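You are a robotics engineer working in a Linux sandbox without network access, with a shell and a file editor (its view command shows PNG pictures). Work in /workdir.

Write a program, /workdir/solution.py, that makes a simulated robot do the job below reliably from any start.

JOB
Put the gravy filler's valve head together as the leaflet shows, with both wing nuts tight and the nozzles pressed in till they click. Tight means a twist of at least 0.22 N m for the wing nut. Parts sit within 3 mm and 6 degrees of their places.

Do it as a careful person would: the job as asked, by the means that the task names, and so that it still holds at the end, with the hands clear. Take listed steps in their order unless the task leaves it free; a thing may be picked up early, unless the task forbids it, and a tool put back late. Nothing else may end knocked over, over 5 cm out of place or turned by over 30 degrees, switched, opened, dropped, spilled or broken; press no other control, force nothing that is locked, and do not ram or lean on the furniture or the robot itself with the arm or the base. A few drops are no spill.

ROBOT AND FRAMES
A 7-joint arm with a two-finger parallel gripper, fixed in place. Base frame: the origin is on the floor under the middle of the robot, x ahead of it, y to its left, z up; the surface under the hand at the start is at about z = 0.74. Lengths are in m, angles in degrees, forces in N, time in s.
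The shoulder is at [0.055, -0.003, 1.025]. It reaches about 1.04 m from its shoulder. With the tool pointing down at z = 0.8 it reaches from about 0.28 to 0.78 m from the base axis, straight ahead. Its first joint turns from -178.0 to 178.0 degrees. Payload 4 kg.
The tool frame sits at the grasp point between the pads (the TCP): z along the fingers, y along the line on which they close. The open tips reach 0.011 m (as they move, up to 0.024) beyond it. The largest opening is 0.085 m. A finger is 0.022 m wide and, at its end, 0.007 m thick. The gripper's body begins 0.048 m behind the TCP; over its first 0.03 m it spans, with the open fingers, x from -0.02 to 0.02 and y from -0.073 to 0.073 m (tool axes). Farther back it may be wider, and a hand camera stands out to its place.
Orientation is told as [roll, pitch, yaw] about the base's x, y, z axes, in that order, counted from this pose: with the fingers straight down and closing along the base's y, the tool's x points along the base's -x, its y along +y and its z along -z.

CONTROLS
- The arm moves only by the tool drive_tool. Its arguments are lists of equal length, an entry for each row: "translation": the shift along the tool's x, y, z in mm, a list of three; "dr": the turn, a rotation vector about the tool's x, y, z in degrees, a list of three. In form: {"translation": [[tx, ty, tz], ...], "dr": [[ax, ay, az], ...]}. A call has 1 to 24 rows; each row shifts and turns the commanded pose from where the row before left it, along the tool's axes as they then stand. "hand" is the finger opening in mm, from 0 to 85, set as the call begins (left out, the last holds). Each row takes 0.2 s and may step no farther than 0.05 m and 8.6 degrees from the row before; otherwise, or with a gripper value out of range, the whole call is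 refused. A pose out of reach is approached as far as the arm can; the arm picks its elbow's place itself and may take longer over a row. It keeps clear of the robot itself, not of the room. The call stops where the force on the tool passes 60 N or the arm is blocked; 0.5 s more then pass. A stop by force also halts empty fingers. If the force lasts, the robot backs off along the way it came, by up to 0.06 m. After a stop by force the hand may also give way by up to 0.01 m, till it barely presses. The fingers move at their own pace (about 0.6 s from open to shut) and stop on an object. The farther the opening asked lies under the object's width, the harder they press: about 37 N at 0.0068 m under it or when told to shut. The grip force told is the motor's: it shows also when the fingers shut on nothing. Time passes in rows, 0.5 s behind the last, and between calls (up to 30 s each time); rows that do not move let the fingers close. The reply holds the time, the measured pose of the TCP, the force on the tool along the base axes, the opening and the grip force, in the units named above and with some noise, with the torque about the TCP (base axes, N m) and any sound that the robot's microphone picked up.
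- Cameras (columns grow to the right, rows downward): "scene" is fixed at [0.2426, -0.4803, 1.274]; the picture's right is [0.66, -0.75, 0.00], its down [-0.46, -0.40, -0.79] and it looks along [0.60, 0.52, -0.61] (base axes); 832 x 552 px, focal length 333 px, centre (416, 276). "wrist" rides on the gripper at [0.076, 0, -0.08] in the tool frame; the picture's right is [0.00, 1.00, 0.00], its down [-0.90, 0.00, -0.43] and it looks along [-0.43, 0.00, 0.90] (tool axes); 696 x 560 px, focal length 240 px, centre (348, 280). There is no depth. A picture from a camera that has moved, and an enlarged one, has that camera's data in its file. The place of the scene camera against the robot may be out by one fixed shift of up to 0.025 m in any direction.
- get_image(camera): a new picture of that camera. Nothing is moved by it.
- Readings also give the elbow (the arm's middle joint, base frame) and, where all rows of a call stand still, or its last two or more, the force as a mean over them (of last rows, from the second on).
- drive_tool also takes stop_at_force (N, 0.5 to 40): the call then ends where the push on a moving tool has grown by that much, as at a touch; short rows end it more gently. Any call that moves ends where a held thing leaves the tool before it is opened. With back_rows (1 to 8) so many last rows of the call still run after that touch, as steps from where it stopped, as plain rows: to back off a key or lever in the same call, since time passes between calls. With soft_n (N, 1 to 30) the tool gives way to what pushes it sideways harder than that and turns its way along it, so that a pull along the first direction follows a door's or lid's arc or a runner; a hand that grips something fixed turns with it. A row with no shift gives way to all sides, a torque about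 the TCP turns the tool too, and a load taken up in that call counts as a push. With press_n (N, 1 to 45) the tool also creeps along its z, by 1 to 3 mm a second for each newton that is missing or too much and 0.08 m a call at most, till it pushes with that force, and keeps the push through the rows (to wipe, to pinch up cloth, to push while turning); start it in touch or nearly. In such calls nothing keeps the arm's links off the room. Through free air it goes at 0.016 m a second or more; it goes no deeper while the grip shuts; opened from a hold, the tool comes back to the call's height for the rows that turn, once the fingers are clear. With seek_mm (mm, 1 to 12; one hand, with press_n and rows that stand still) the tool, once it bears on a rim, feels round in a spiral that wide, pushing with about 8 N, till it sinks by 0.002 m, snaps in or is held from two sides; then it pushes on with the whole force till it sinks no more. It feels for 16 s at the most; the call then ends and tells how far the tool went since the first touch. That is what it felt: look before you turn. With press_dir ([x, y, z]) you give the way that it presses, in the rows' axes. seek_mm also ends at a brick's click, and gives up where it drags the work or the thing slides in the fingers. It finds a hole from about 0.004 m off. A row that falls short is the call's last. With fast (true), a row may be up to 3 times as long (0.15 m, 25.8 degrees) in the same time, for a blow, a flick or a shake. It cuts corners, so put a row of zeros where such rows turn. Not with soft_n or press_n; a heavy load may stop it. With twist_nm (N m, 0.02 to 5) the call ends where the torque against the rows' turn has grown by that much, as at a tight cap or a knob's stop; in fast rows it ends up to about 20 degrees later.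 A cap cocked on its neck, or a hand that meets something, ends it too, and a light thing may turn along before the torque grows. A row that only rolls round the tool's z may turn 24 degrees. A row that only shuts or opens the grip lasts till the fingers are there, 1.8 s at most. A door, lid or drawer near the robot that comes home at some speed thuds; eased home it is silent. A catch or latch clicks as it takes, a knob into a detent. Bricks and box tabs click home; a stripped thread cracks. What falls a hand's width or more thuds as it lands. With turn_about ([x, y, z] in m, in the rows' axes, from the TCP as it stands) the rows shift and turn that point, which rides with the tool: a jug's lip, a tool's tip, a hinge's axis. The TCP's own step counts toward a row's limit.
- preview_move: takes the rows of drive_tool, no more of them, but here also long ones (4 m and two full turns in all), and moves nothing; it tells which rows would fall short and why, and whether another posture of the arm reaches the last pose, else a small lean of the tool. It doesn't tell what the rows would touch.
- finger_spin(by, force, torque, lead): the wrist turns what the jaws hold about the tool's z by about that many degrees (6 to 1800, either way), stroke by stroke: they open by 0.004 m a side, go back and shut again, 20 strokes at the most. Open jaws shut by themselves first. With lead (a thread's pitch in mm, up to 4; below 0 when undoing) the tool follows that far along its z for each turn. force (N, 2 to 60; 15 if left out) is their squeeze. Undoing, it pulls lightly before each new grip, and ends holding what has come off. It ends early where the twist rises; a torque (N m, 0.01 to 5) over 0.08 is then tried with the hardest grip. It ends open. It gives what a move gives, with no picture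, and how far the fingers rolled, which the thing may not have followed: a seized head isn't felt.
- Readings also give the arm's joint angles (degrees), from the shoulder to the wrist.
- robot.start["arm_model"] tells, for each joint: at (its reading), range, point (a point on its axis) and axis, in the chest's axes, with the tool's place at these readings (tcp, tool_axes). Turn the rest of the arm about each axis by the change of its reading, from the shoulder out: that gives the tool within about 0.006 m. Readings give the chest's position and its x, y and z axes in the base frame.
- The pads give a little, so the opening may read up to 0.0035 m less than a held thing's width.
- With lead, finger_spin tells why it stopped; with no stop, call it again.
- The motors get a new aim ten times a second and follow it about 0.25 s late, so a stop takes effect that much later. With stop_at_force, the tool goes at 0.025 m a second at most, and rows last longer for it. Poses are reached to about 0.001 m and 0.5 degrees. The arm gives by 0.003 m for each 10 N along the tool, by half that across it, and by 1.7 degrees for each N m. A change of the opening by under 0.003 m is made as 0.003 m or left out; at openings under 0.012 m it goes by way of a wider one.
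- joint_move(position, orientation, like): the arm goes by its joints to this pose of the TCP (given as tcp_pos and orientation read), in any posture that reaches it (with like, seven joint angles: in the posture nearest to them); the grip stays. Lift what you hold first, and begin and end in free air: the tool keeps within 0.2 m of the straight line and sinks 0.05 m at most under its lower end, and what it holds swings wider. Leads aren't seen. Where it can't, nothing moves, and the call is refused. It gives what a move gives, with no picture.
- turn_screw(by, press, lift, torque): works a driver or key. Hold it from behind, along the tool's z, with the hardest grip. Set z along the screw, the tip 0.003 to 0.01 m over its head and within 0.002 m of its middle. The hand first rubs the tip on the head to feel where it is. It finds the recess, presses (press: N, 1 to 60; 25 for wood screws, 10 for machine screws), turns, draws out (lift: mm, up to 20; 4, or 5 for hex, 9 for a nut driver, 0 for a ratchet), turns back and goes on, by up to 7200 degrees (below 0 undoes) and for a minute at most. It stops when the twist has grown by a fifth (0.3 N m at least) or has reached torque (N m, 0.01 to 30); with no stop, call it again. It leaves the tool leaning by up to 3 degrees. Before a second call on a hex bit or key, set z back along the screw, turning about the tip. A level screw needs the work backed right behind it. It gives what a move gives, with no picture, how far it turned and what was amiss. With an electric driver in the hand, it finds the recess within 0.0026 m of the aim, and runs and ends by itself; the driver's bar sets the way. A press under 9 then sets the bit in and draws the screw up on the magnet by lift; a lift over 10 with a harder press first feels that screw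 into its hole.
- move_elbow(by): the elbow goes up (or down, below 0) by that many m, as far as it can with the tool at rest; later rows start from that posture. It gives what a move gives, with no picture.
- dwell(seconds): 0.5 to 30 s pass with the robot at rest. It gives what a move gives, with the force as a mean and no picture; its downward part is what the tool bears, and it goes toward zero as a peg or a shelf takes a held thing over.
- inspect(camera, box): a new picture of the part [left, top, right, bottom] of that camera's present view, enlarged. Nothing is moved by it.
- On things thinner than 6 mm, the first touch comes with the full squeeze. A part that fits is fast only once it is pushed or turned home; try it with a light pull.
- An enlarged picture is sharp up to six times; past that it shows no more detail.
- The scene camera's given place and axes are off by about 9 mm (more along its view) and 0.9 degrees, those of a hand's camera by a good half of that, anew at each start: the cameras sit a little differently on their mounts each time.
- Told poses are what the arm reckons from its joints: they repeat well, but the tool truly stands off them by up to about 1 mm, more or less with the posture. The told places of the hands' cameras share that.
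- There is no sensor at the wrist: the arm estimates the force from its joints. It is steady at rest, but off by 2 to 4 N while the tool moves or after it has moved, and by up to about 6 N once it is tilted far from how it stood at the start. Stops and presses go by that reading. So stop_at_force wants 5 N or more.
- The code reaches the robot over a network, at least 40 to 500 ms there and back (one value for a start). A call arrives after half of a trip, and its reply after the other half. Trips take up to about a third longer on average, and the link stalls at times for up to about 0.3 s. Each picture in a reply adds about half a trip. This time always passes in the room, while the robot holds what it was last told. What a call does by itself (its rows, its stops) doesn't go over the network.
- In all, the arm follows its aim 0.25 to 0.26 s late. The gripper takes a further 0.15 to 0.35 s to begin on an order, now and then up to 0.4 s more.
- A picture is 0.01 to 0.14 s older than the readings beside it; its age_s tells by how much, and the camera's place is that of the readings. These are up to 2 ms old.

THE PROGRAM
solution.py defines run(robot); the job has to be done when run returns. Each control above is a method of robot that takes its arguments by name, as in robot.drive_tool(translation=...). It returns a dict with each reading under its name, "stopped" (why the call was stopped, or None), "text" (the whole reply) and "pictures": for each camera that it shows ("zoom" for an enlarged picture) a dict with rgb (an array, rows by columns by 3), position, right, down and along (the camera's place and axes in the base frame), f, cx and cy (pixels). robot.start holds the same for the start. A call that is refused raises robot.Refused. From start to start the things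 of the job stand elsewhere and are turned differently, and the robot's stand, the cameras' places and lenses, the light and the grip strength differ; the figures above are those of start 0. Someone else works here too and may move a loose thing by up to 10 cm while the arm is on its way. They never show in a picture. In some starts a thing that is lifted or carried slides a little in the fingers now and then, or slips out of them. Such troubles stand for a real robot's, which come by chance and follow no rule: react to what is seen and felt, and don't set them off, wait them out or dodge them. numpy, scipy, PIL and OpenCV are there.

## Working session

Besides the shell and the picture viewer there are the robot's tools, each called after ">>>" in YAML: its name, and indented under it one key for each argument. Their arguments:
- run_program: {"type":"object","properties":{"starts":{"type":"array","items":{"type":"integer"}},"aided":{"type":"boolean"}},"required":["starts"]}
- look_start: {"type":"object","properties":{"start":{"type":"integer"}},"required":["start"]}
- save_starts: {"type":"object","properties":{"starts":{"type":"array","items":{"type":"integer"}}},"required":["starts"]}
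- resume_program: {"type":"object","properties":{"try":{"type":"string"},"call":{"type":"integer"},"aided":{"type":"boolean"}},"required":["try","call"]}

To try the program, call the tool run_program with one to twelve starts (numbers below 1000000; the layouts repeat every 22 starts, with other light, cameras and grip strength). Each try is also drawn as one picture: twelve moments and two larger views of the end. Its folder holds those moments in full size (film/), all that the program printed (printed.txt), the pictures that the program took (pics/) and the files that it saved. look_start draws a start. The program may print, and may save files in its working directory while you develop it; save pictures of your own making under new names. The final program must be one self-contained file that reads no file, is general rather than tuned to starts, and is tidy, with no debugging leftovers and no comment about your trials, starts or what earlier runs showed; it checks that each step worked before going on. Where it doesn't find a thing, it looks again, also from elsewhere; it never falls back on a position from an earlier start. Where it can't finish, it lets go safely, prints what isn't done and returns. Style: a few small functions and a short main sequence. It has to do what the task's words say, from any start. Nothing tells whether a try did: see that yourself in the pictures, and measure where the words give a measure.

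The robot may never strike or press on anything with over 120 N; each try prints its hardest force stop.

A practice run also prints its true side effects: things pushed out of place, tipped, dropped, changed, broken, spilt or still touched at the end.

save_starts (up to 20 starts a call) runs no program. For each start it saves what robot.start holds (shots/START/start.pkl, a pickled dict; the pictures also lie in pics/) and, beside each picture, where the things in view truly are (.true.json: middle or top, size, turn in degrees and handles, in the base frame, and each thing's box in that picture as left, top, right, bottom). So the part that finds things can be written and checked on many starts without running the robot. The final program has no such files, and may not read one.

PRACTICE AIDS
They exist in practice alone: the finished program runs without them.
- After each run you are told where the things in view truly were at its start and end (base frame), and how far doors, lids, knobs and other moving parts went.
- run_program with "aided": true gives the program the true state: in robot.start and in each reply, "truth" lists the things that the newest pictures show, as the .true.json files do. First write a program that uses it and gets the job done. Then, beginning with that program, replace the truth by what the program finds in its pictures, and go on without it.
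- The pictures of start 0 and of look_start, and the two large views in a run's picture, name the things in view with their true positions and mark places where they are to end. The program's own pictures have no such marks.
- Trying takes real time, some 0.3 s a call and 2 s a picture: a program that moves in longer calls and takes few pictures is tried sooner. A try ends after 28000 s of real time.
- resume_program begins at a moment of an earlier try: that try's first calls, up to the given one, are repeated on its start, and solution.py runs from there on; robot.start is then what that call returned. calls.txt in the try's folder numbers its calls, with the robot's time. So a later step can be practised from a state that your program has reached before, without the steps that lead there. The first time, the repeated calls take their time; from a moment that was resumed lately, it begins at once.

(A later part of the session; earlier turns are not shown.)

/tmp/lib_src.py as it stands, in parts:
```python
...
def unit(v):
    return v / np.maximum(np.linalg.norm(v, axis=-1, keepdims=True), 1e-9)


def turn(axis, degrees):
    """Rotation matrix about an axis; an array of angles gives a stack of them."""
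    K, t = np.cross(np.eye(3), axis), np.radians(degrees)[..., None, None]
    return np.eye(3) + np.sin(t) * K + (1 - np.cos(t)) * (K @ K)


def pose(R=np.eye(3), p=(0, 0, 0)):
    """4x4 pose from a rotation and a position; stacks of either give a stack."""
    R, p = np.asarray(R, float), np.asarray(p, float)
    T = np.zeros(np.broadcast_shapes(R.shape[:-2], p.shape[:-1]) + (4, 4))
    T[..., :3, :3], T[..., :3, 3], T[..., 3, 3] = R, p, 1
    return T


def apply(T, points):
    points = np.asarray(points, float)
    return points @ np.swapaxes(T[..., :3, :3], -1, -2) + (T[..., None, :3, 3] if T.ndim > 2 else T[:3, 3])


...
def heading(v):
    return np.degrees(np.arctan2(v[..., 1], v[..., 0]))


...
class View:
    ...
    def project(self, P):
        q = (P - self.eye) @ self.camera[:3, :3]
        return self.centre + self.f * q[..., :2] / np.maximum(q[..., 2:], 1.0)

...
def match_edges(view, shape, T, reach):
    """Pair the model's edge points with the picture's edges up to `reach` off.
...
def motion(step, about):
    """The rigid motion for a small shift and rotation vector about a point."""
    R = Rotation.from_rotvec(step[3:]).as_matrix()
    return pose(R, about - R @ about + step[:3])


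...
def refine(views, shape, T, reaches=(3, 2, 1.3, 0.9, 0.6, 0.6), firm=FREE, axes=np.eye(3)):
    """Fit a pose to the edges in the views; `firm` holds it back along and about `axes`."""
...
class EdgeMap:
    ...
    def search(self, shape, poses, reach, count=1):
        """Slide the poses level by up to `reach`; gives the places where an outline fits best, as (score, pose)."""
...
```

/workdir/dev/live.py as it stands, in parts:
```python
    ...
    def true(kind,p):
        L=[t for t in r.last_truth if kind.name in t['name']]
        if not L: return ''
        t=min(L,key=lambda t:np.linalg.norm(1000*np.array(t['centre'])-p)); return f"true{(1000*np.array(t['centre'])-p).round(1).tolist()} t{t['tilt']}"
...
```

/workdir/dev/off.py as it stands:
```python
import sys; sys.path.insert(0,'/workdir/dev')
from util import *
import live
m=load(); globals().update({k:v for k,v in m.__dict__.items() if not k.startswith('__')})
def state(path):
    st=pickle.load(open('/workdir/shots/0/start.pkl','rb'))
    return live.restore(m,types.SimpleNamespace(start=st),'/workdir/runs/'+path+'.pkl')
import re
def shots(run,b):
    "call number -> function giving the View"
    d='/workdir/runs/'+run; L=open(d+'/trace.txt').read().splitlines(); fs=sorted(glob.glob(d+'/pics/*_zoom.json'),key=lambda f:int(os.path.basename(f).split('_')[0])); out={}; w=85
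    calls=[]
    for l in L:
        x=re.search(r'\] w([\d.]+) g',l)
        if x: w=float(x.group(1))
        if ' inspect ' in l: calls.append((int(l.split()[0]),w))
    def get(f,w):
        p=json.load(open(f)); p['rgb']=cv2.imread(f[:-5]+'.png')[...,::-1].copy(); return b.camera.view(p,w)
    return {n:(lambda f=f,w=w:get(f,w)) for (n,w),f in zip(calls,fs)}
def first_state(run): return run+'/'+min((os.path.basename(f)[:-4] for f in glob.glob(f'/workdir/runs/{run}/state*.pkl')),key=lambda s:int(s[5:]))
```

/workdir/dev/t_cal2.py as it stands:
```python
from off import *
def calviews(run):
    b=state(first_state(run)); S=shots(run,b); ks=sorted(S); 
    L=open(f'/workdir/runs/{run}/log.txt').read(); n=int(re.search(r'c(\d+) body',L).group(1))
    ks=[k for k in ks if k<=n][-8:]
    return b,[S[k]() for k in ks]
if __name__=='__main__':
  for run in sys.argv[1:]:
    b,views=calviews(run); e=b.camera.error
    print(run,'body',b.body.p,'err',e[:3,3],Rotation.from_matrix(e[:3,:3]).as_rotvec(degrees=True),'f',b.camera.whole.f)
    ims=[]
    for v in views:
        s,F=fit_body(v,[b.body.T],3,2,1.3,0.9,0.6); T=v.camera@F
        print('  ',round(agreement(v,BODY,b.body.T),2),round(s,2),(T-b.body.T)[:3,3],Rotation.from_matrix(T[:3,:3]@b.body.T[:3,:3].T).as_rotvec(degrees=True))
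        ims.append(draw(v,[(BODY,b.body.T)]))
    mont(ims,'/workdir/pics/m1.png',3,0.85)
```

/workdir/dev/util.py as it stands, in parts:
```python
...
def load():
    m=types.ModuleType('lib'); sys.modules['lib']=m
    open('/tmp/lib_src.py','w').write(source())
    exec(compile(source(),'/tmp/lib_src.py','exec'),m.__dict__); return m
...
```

View /workdir/pics/m1.png

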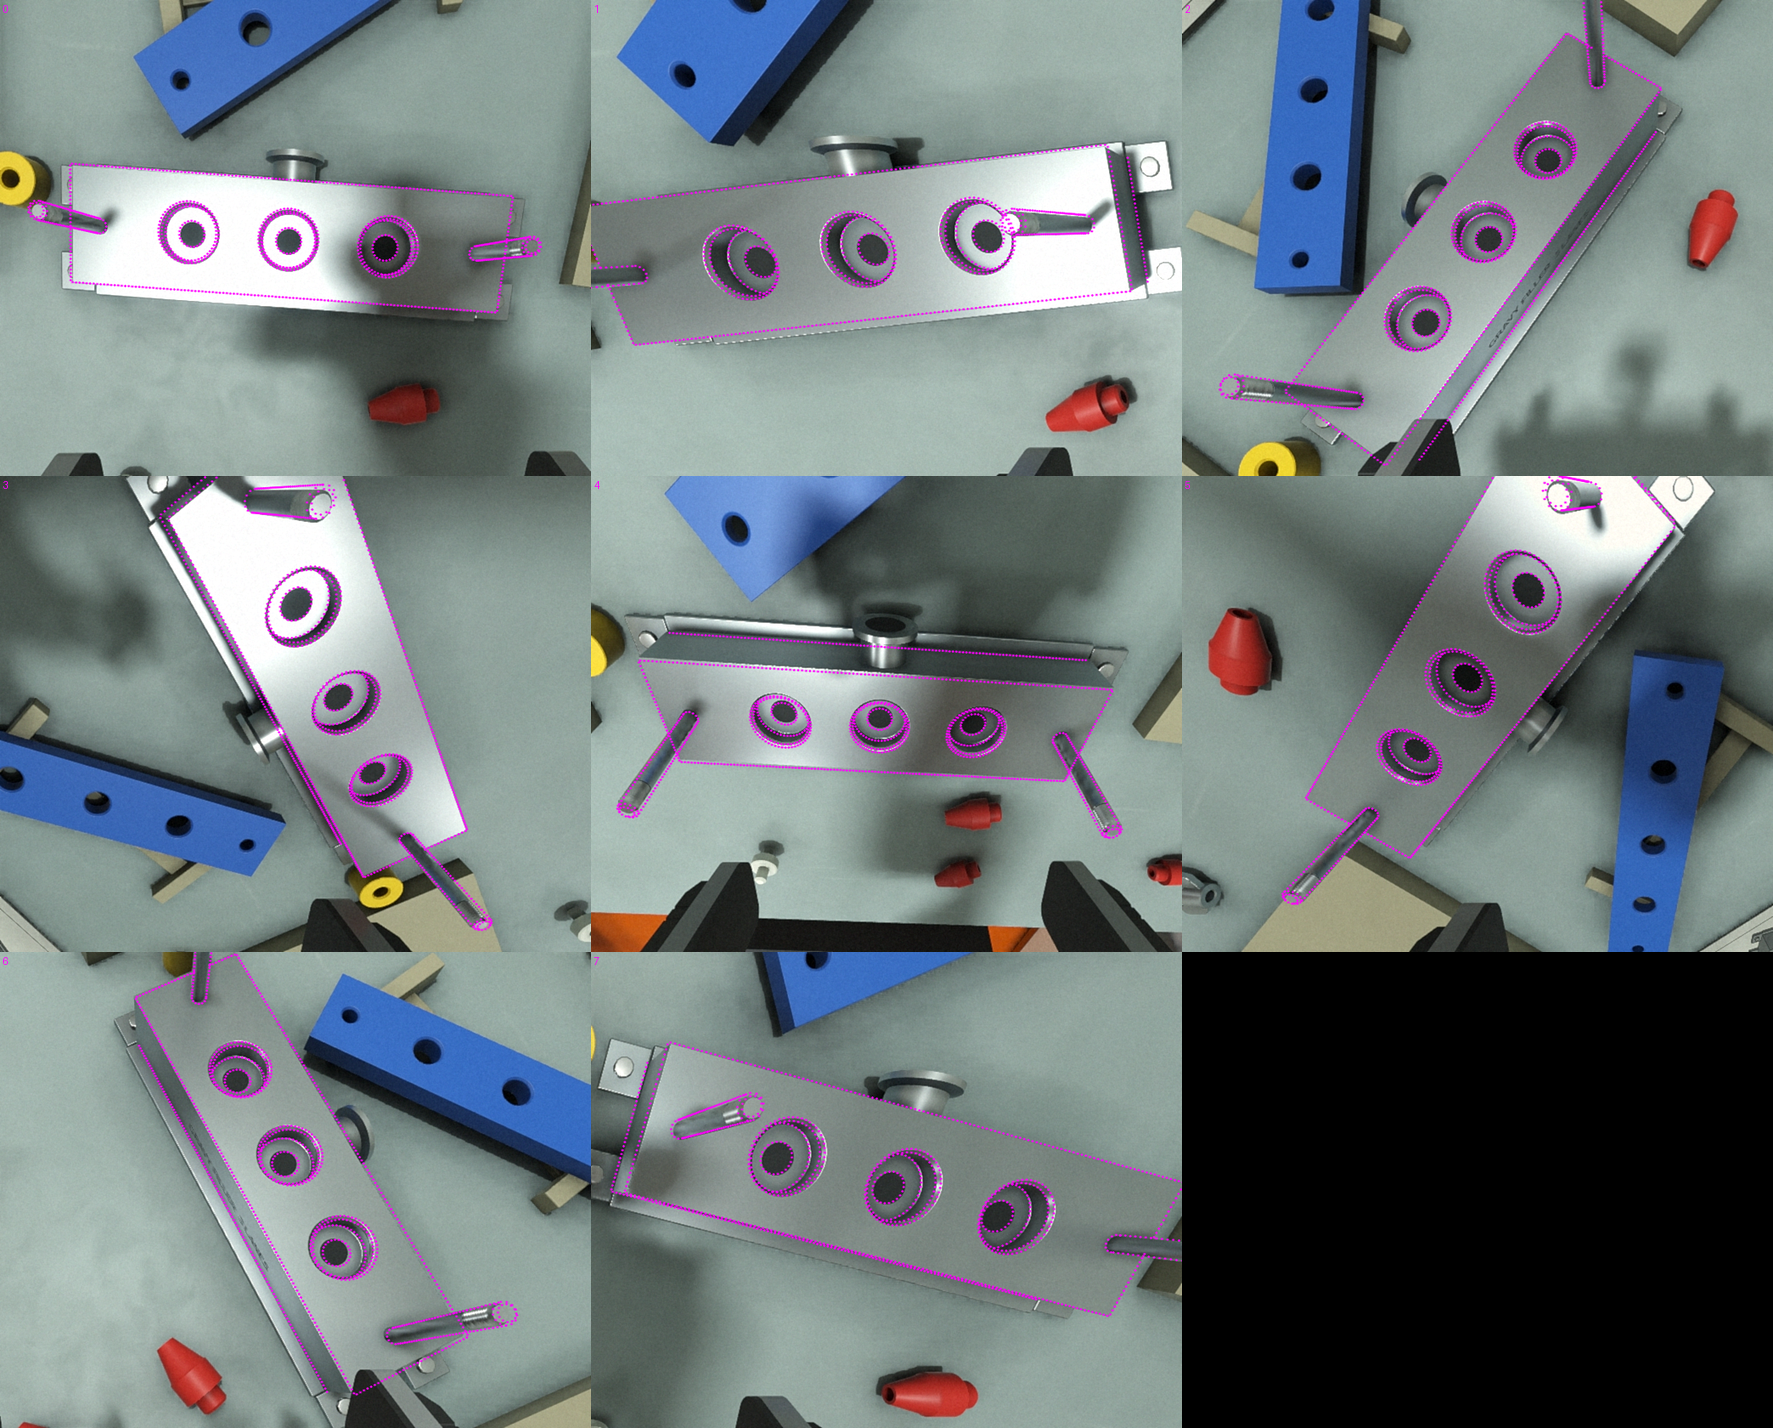

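```bash
cd /workdir && for d in runs/02[034]_*; do python - <<EOF
import json
a=json.load(open('$d/pics/000_wrist.json')); b=json.load(open('$d/pics/000_scene.json')); print('$d',a['f'],a['cx'],a['cy'],b['f'])
EOF
done | head -30; cat runs/024_start57/pics/009_zoom.json; ls runs/024_start57 | grep -v "^v\|^state\|^hold"; ls shots | wc -l
```

```text
runs/020_start0 240.0 348.0 280.0 332.7
runs/020_start1 240.0 348.0 280.0 317.5
runs/020_start10 240.0 348.0 280.0 356.9
runs/020_start11 240.0 348.0 280.0 293.6
runs/020_start3 240.0 348.0 280.0 336.4
runs/020_start9 240.0 348.0 280.0 413.6
runs/023_start26 240.0 348.0 280.0 421.8
runs/023_start29 240.0 348.0 280.0 372.1
runs/023_start30 240.0 348.0 280.0 413.6
runs/023_start31 240.0 348.0 280.0 381.4
runs/023_start34 240.0 348.0 280.0 278.8
runs/023_start36 240.0 348.0 280.0 344.9
runs/023_start39 240.0 348.0 280.0 316.9
runs/023_start42 240.0 348.0 280.0 287.9
runs/023_start44 240.0 348.0 280.0 314.8
runs/023_start46 240.0 348.0 280.0 280.9
runs/024_start26 240.0 348.0 280.0 421.8
runs/024_start31 240.0 348.0 280.0 381.4
runs/024_start36 240.0 348.0 280.0 344.9
runs/024_start42 240.0 348.0 280.0 287.9
runs/024_start47 240.0 348.0 280.0 330.7
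runs/024_start49 240.0 348.0 280.0 329.7
runs/024_start50 240.0 348.0 280.0 328.6
runs/024_start54 240.0 348.0 280.0 429.3
runs/024_start55 240.0 348.0 280.0 324.6
runs/024_start57 240.0 348.0 280.0 350.9
runs/024_start59 240.0 348.0 280.0 337.5
runs/024_start60 240.0 348.0 280.0 384.4
{"position": [0.5371, 0.0402, 1.0956], "right": [0.0806, -0.9967, -0.0012], "down": [-0.9797, -0.0794, 0.1842], "along": [-0.1837, -0.0138, -0.9829], "f": 633.6, "cx": 347.2, "cy": 443.0, "age_s": 0.021}calls.txt
film
film.png
log.txt
pics
printed.txt
solution.py
trace.txt
26
```

```bash
cd /workdir && cat > dev/t_cal3.py <<'EOF'
from t_cal2 import *
out={}
for d in sorted(glob.glob('/workdir/runs/02[034]_*')):
    run=os.path.basename(d)
    if any(run.split('_')[1]==k.split('_')[1] for k in out): continue
    try: b,views=calviews(run)
    except Exception as e: print(run,e); continue
    L=open(d+'/trace.txt').read().splitlines(); n=int(re.search(r'c(\d+) body',open(d+'/log.txt').read()).group(1))
    qs=[eval(re.search(r' q(\[.*?\])',L[i-1]).group(1)) for i,l in enumerate(L[:n]) if ' inspect ' in l][-8:]
    rows=[]
    for v,q in zip(views,qs):
        T=refine([v],BODY,b.body.T,(3,2,1.3,0.9,0.6,0.6),(0.01,0.01,0.01,5,5,5))
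        P,across,misses,shows,clear=match_edges(v,BODY,T,0.8)
        uv=v.project(P+misses[:,None]*across); nrm=unit(v.project(P+0.1*across)-v.project(P))
        rows.append(dict(told=v.told,P=apply(inv(T),P),xy=(uv-v.centre)/v.f,n=nrm,w=shows*clear,q=q,fit=inv(v.camera)@T))
    out[run]=dict(rows=rows,body=b.body.T,error=b.camera.error,mount=b.camera.mount)
pickle.dump(out,open('/workdir/dev/cal.pkl','wb')); print(len(out))
EOF
cd dev && OMP_NUM_THREADS=1 python t_cal3.py; python - <<'EOF'
import json,glob
for s in (0,13,15,12):
    f=glob.glob(f'/workdir/shots/{s}/pics/*scene.true.json')[0]; T=json.load(open(f)); T=T if isinstance(T,list) else list(T.values())[0]
    print(s,[t for t in T if 'body' in t['name']])
import pickle
print(pickle.load(open('/workdir/shots/13/start.pkl','rb'))['arm_model'])
EOF
```

```text
24Traceback (most recent call last):
  File "<stdin>", line 4, in <module>
TypeError: 'float' object is not iterable
```

```bash
cd /workdir && python - <<'EOF'
import json,glob
f=glob.glob(f'/workdir/shots/13/pics/*scene.true.json')[0]; T=json.load(open(f)); print(str(T)[:1500])
import pickle
print(pickle.load(open('/workdir/shots/13/start.pkl','rb'))['arm_model'])
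EOF
tail -5 runs/024_start57/calls.txt | cut -c1-200
```

```text
{'time_s': 0.0, 'things': [{'name': 'valve seat', 'centre': [0.575, 0.216, 0.751], 'size': [0.03, 0.03, 0.022], 'yaw': -51.0, 'tilt': 0, 'foot_top_z': [0.74, 0.762], 'box': [494, 244, 504, 249]}, {'name': 'valve seat', 'centre': [0.603, 0.409, 0.769], 'size': [0.03, 0.03, 0.022], 'yaw': -81.0, 'tilt': 0, 'foot_top_z': [0.758, 0.78], 'box': [484, 211, 494, 220]}, {'name': 'valve seat', 'centre': [0.746, 0.221, 0.751], 'size': [0.03, 0.03, 0.022], 'yaw': -151.0, 'tilt': 0, 'foot_top_z': [0.74, 0.762], 'box': [547, 239, 559, 250]}, {'name': 'poppet', 'centre': [0.453, 0.352, 0.759], 'size': [0.024, 0.024, 0.038], 'yaw': 103.0, 'tilt': 0, 'foot_top_z': [0.74, 0.778], 'box': [445, 223, 453, 234]}, {'name': 'poppet', 'centre': [0.804, 0.402, 0.752], 'size': [0.024, 0.024, 0.038], 'yaw': -140.0, 'tilt': 118, 'foot_top_z': [0.729, 0.776], 'box': [541, 213, 550, 222]}, {'name': 'poppet', 'centre': [0.383, 0.147, 0.759], 'size': [0.024, 0.024, 0.038], 'yaw': 139.0, 'tilt': 0, 'foot_top_z': [0.74, 0.778], 'box': [434, 258, 443, 271]}, {'name': 'spring', 'centre': [0.596, 0.328, 0.771], 'size': [0.018, 0.017, 0.026], 'yaw': -114.0, 'tilt': 0, 'foot_top_z': [0.758, 0.784], 'box': [491, 221, 498, 231]}, {'name': 'spring', 'centre': [0.492, 0.443, 0.753], 'size': [0.018, 0.017, 0.026], 'yaw': -64.0, 'tilt': 0, 'foot_top_z': [0.74, 0.766], 'box': [452, 213, 457, 221]}, {'name': 'spring', 'centre': [0.78, 0.467, 0.753], 'size': [0.018, 0.017, 0.026], 'yaw': -18.0, 'tilt': 0, 'foot_top_z': [0.
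{'at': [-34.54, 34.31, -67.13, 84.0, 31.58, 82.45, 146.95], 'range': [[-175.0, 175.0], [-126.0, 126.0], [-175.0, 175.0], [2.0, 145.0], [-175.0, 175.0], [-117.0, 117.0], [-175.0, 175.0]], 'point': [[0.06, 0.0, -0.1284], [0.0569, -0.0044, 0.0], [0.151, -0.0769, 0.1738], [0.2461, -0.1394, 0.3509], [0.4167, -0.0219, 0.3267], [0.5047, 0.0354, 0.3128], [0.5045, 0.0356, 0.1454]], 'axis': [[0.0, 0.0, 1.0], [0.567, 0.8237, 0.0], [-0.4643, 0.3196, -0.826], [-0.4065, 0.7517, 0.5194], [-0.8311, -0.5404, 0.1316], [-0.5451, 0.8384, 0.0003], [0.0002, -0.0002, 1.0]], 'slides': [False, False, False, False, False, False, False], 'tcp': [0.5045, 0.0357, 0.0033], 'tool_axes': [[-1.0, 0.0003, 0.0002], [0.0003, 1.0, 0.0002], [-0.0002, 0.0002, -1.0]]}
1977 3693.4 s drive_tool
1978 3694.7 s dwell
1979 3695.0 s inspect
1980 3698.1 s drive_tool
1981 3699.4 s drive_tool
```

```bash
cd /workdir && cat > dev/t_cal4.py <<'EOF'
from off import *
C=pickle.load(open('/workdir/dev/cal.pkl','rb'))
def truebody(s):
    for f in glob.glob(f'/workdir/shots/{s%22}/pics/*.true.json'):
        for t in json.load(open(f))['things']:
            if 'body' in t['name'] or 'head' in t['name']: return t
def chain(q):
    "joint points and axes for my convention"
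    R=np.eye(3); p=SHOULDER.copy(); out=[]
    for i,(ax,sg,l) in enumerate([(Z,1,0),(Y,1,UPPER_ARM),(Z,-1,0),(Y,1,FOREARM),(Z,-1,0),(Y,1,WRIST),(Z,-1,0)]):
        pass
    R=turn(Z,q[0]); out.append((p,Z)); out.append((p,R@Y)); R=R@turn(Y,q[1]); out.append((p,R@Z)); R=R@turn(Z,-q[2]); p=p+UPPER_ARM*R[:,2]
    out.append((p,R@Y)); R=R@turn(Y,q[3]); out.append((p,R@Z)); R=R@turn(Z,-q[4]); p=p+FOREARM*R[:,2]; out.append((p,R@Y)); R=R@turn(Y,q[5]); out.append((p,R@Z))
    return out,p+WRIST*R[:,2]
def solve(D,mode,zfix=None):
    rows=D['rows']; ch=[chain(np.array(r['q'],float))[0] for r in rows]
    def unpack(x): return motion(np.r_[x[:3],np.radians(x[3:6])],np.zeros(3)),pose(turn(Z,x[6]),x[7:10])
    def res(x,raw=False):
        e,T=unpack(x); out=[]
        for r,c in zip(rows,ch):
            cam=r['told']
            if 'j' in mode:
                for (p,a),d in zip(c,x[12:19]): cam=motion(np.r_[0,0,0,np.radians(d)*a],p)@cam
            A=apply(inv(cam@e)@T,r['P'][::3]); xy=A[:,:2]/A[:,2:]
            xy=xy*(1+('f' in mode)*x[10]/100+('k' in mode)*x[11]/100*(xy**2).sum(1,keepdims=True))
            out.append(600*np.sum((xy-r['xy'][::3])*r['n'][::3],1)*np.sqrt(r['w'][::3]))
        if raw: return np.sqrt(np.mean(np.concatenate(out)**2))
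        return np.concatenate(out+[x[:6]/[8,8,8,.6,.6,.6],x[10:12],x[12:19]/0.03]+([] if zfix is None else [[30*(x[9]-zfix)]]))
    b=D['body']; x=least_squares(res,np.r_[np.zeros(6),heading(b[:3,0]),b[:3,3],np.zeros(9)],loss='soft_l1').x
    return x,res(x,True)
if __name__=='__main__':
  for run,D in C.items():
    s=int(run.split('start')[1]); b=D['body'][:3,3]; t=np.round(b/50)*50; t[2]=740
    line=f'{run:12s} now {b-t} '
    for mode in sys.argv[1:]:
        x,r=solve(D,mode,740 if 'z' in mode else None); line+=f'| {mode} {x[7:10]-t} r{r:.2f}'+(f' f{x[10]:.2f}' if 'f' in mode else '')+(f' k{x[11]:.2f}' if 'k' in mode else '')
    print(line,flush=True)
EOF
cd dev && OMP_NUM_THREADS=1 python t_cal4.py - f j z
```

```text
020_start0   now [-0.07  0.13  0.36] | - [-0.07  0.1   0.42] r0.63| f [-0.07  0.1   0.45] r0.63 f-0.24| j [-0.06  0.58  0.61] r0.61| z [-0.06  0.1   0.33] r0.63
020_start1   now [ 0.23 -0.15 -0.25] | - [ 0.18 -0.14 -0.1 ] r0.59| f [ 0.18 -0.15 -0.11] r0.59 f0.10| j [-0.3  -0.27  0.01] r0.55| z [ 0.17 -0.14 -0.04] r0.59
020_start10  now [-0.99  0.38  0.43] | - [-0.96  0.37  0.32] r0.68| f [-0.96  0.37  0.34] r0.68 f-0.10| j [-0.48  0.55  0.28] r0.63| z [-0.95  0.37  0.24] r0.68
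020_start11  now [ 0.26 -0.68 -0.05] | - [ 0.25 -0.62 -0.06] r0.76| f [ 0.25 -0.62 -0.08] r0.76 f0.11| j [ 0.06 -0.01  0.3 ] r0.61| z [ 0.25 -0.62 -0.02] r0.76
020_start3   now [-0.   -0.38  0.47] | - [ 0.02 -0.41  0.45] r0.67| f [ 0.01 -0.41  0.43] r0.67 f0.12| j [ 0.26 -0.14  0.68] r0.56| z [ 0.02 -0.41  0.37] r0.67
020_start9   now [ 0.56 -0.15  0.07] | - [ 0.56 -0.18  0.09] r0.70| f [ 0.56 -0.19  0.06] r0.70 f0.19| j [0.37 0.47 0.21] r0.63| z [ 0.56 -0.18  0.03] r0.70
023_start26  now [-1.18  0.27  0.77] | - [-1.07  0.26  0.54] r0.85| f [-1.08  0.25  0.49] r0.84 f0.30| j [-0.03 -0.85  0.43] r0.60| z [-1.06  0.26  0.45] r0.85
023_start29  now [ 0.91 -0.78  0.23] | - [ 0.87 -0.76  0.24] r0.88| f [ 0.87 -0.76  0.19] r0.88 f0.39| j [ 0.92 -0.1  -0.19] r0.57| z [ 0.88 -0.76  0.14] r0.88
023_start30  now [ 1.13 -0.23 -0.58] | - [ 1.08 -0.24 -0.41] r0.65| f [ 1.08 -0.24 -0.43] r0.65 f0.16| j [ 0.25 -0.36  0.36] r0.55| z [ 1.07 -0.24 -0.33] r0.65
023_start31  now [0.35 0.17 0.2 ] | - [0.37 0.14 0.13] r0.63| f [0.37 0.14 0.12] r0.63 f0.07| j [ 0.63 -0.25  0.23] r0.57| z [0.38 0.14 0.07] r0.63
023_start34  now [-0.09 -0.37  0.33] | - [-0.12 -0.42  0.35] r0.68| f [-0.12 -0.42  0.32] r0.68 f0.18| j [-0.16 -0.22  0.18] r0.55| z [-0.11 -0.42  0.26] r0.68
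023_start36  now [-1.42 -0.45  0.71] | - [-1.39 -0.44  0.59] r0.57| f [-1.39 -0.44  0.61] r0.57 f-0.16| j [-0.98 -0.25  0.6 ] r0.53| z [-1.38 -0.44  0.51] r0.57
023_start39  now [0.68 0.05 0.5 ] | - [0.68 0.02 0.44] r0.58| f [0.68 0.02 0.43] r0.58 f0.07| j [ 0.67 -0.26  0.16] r0.54| z [0.69 0.02 0.37] r0.58
023_start42  now [ 0.06 -0.2   0.05] | - [ 0.07 -0.21  0.  ] r0.60| f [ 0.07 -0.2  -0.02] r0.60 f0.14| j [ 0.12 -0.07  0.12] r0.58| z [ 0.07 -0.21  0.  ] r0.60
023_start44  now [ 0.23 -0.92  0.16] | - [ 0.22 -0.93  0.18] r0.73| f [ 0.22 -0.93  0.15] r0.72 f0.20| j [ 0.04 -0.75  0.77] r0.66| z [ 0.23 -0.93  0.11] r0.73
023_start46  now [0.27 0.81 0.47] | - [0.27 0.78 0.39] r0.56| f [0.27 0.77 0.35] r0.55 f0.35| j [0.31 0.56 0.65] r0.55| z [0.28 0.78 0.31] r0.56
024_start47  now [-0.29  0.05  0.08] | - [-0.28  0.05  0.11] r0.61| f [-0.28  0.05  0.12] r0.61 f-0.07| j [-0.3  -0.13  0.2 ] r0.58| z [-0.28  0.05  0.04] r0.61
024_start49  now [-1.09 -1.53  0.48] | - [-1.05 -1.54  0.3 ] r0.73| f [-1.05 -1.54  0.29] r0.73 f0.07| j [-0.21 -1.05  0.12] r0.59| z [-1.04 -1.54  0.21] r0.74
024_start50  now [-0.77 -0.16  0.72] | - [-0.75 -0.13  0.55] r0.70| f [-0.75 -0.13  0.5 ] r0.70 f0.32| j [-0.25 -0.31  0.42] r0.65| z [-0.74 -0.13  0.45] r0.71
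024_start54  now [-0.15 -0.79  0.92] | - [-0.15 -0.82  0.83] r0.60| f [-0.15 -0.82  0.79] r0.60 f0.19| j [ 0.25 -0.63  0.47] r0.56| z [-0.14 -0.82  0.75] r0.60
024_start55  now [ 0.91 -0.06 -0.49] | - [ 0.9  -0.12 -0.39] r0.93| f [ 0.9  -0.12 -0.44] r0.92 f0.27| j [0.44 0.43 0.98] r0.56| z [ 0.89 -0.12 -0.3 ] r0.93
024_start57  now [-3.09 -0.83  2.95] | - [-2.81 -0.89  1.73] r1.42| f [-2.81 -0.89  1.57] r1.39 f0.84| j [0.02 0.07 0.73] r0.54| z [-2.79 -0.9   1.58] r1.43
024_start59  now [-1.25  1.35  1.17] | - [-1.25  1.35  1.01] r0.92| f [-1.24  1.35  0.97] r0.92 f0.27| j [-0.54  0.04  0.49] r0.64| z [-1.24  1.35  0.91] r0.92
024_start60  now [ 0.25 -0.04  0.35] | - [ 0.25 -0.05  0.33] r0.58| f [ 0.25 -0.05  0.29] r0.58 f0.22| j [ 0.34 -0.26  0.43] r0.56| z [ 0.26 -0.05  0.25] r0.58
```

```bash
cd /workdir/dev && cat > t_cal5.py <<'EOF'
from t_cal4 import *
for run,D in C.items():
    x,r=solve(D,'j'); errs=[]
    for row in D['rows']:
        c,tcp=chain(np.array(row['q'],float)); M=np.eye(4)
        for (p,a),d in zip(c,x[12:19]): M=motion(np.r_[0,0,0,np.radians(d)*a],p)@M
        errs.append(apply(M,tcp)-tcp); told=(row['told']@inv(D['mount']))[:3,3]
    errs=np.array(errs); print(run,x[12:19],'mean',errs.mean(0),'sd',errs.std(0),'chain',tcp-told)
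EOF
OMP_NUM_THREADS=1 python t_cal5.py
```

```text
020_start0 [-0.   -0.01  0.05 -0.02 -0.02  0.03 -0.  ] mean [0.04 0.35 0.16] sd [0.09 0.04 0.1 ] chain [-13.17  -3.18   0.51]
020_start1 [ 0.    0.04  0.01  0.02 -0.02  0.01 -0.01] mean [-0.26 -0.04 -0.36] sd [0.04 0.14 0.11] chain [ 1.13 -6.93  1.6 ]
020_start10 [ 0.   -0.01 -0.   -0.05  0.03  0.01  0.01] mean [0.32 0.1  0.27] sd [0.05 0.16 0.06] chain [-2.44 -0.54 -0.16]
020_start11 [ 0.    0.06  0.13 -0.08 -0.11  0.07  0.01] mean [ 0.09  0.62 -0.14] sd [0.17 0.11 0.18] chain [-2.7  -4.46  1.29]
020_start3 [-0.   -0.08 -0.01 -0.    0.03  0.01  0.  ] mean [0.04 0.09 0.55] sd [0.08 0.07 0.2 ] chain [-7.28 -6.65  0.53]
020_start9 [ 0.   -0.01  0.03  0.02  0.04  0.01  0.  ] mean [-0.13  0.4  -0.05] sd [0.13 0.09 0.09] chain [-3.33  6.95  2.48]
023_start26 [ 0.   -0.15 -0.12  0.   -0.   -0.04 -0.01] mean [ 0.45 -0.88  1.13] sd [0.22 0.29 0.4 ] chain [ 5.28 -6.01  7.57]
023_start29 [-0.   -0.02 -0.01  0.07  0.13 -0.06 -0.  ] mean [-0.09  0.32 -0.19] sd [0.22 0.17 0.13] chain [-5.74  1.23  0.76]
023_start30 [ 0.   -0.03 -0.02  0.02 -0.05  0.07  0.01] mean [-0.53 -0.13  0.13] sd [0.05 0.24 0.11] chain [-9.88 -4.87  1.99]
023_start31 [-0.   -0.02 -0.01 -0.03 -0.03  0.01  0.01] mean [ 0.17 -0.23  0.26] sd [0.09 0.09 0.08] chain [-1.65  2.75 -1.07]
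023_start34 [-0.    0.04  0.07  0.01 -0.11 -0.    0.02] mean [ 0.11  0.1  -0.33] sd [0.13 0.1  0.11] chain [ 0.79 -5.36  2.07]
023_start36 [-0.   -0.   -0.   -0.05  0.02  0.02 -0.02] mean [0.28 0.12 0.24] sd [0.05 0.15 0.05] chain [ -5.49 -10.99   9.41]
023_start39 [ 0.    0.02 -0.01  0.02 -0.02 -0.03  0.  ] mean [-0.01 -0.16 -0.22] sd [0.07 0.05 0.06] chain [-6.31 -9.76 -0.61]
023_start42 [-0.   -0.03  0.    0.    0.01  0.01 -0.  ] mean [-0.01  0.06  0.19] sd [0.04 0.02 0.07] chain [-8.64 -5.34  0.77]
023_start44 [-0.   -0.08 -0.01  0.01  0.02  0.04  0.01] mean [-0.21  0.03  0.52] sd [0.08 0.08 0.19] chain [-10.11   2.65  -0.93]
023_start46 [ 0.   -0.   -0.02 -0.02 -0.01  0.03 -0.  ] mean [ 0.05 -0.14  0.14] sd [0.05 0.05 0.03] chain [-5.22 -1.34  3.08]
024_start47 [ 0.   -0.04 -0.04  0.02  0.03 -0.    0.01] mean [-0.1  -0.2   0.21] sd [0.05 0.04 0.09] chain [ -4.95 -11.7    0.26]
024_start49 [-0.   -0.05  0.03  0.    0.07 -0.04 -0.  ] mean [0.46 0.32 0.3 ] sd [0.1  0.2  0.18] chain [-5.5  -4.83  3.2 ]
024_start50 [ 0.   -0.01 -0.06 -0.02  0.06 -0.01 -0.  ] mean [ 0.28 -0.2   0.25] sd [0.06 0.15 0.08] chain [-0.51 -2.64  5.38]
024_start54 [ 0.   -0.03  0.01  0.01  0.02 -0.04 -0.01] mean [0.15 0.11 0.19] sd [0.05 0.11 0.1 ] chain [-6.49 -3.91 -1.42]
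024_start55 [-0.   -0.1  -0.02 -0.02  0.07  0.13 -0.  ] mean [-0.35  0.18  0.82] sd [0.2  0.23 0.26] chain [ 0.55 -3.06  2.79]
024_start57 [ 0.   -0.18 -0.   -0.1   0.11 -0.14  0.03] mean [1.58 0.45 1.73] sd [0.2  0.84 0.58] chain [-5.87  1.4   4.77]
024_start59 [ 0.    0.01 -0.11 -0.03 -0.   -0.06  0.01] mean [ 0.4  -0.85  0.21] sd [0.27 0.24 0.2 ] chain [-3.08 -3.57  4.09]
024_start60 [-0.   -0.05 -0.04  0.01  0.02 -0.   -0.01] mean [-0.06 -0.2   0.31] sd [0.05 0.04 0.11] chain [ -6.3  -11.51  -0.64]
```

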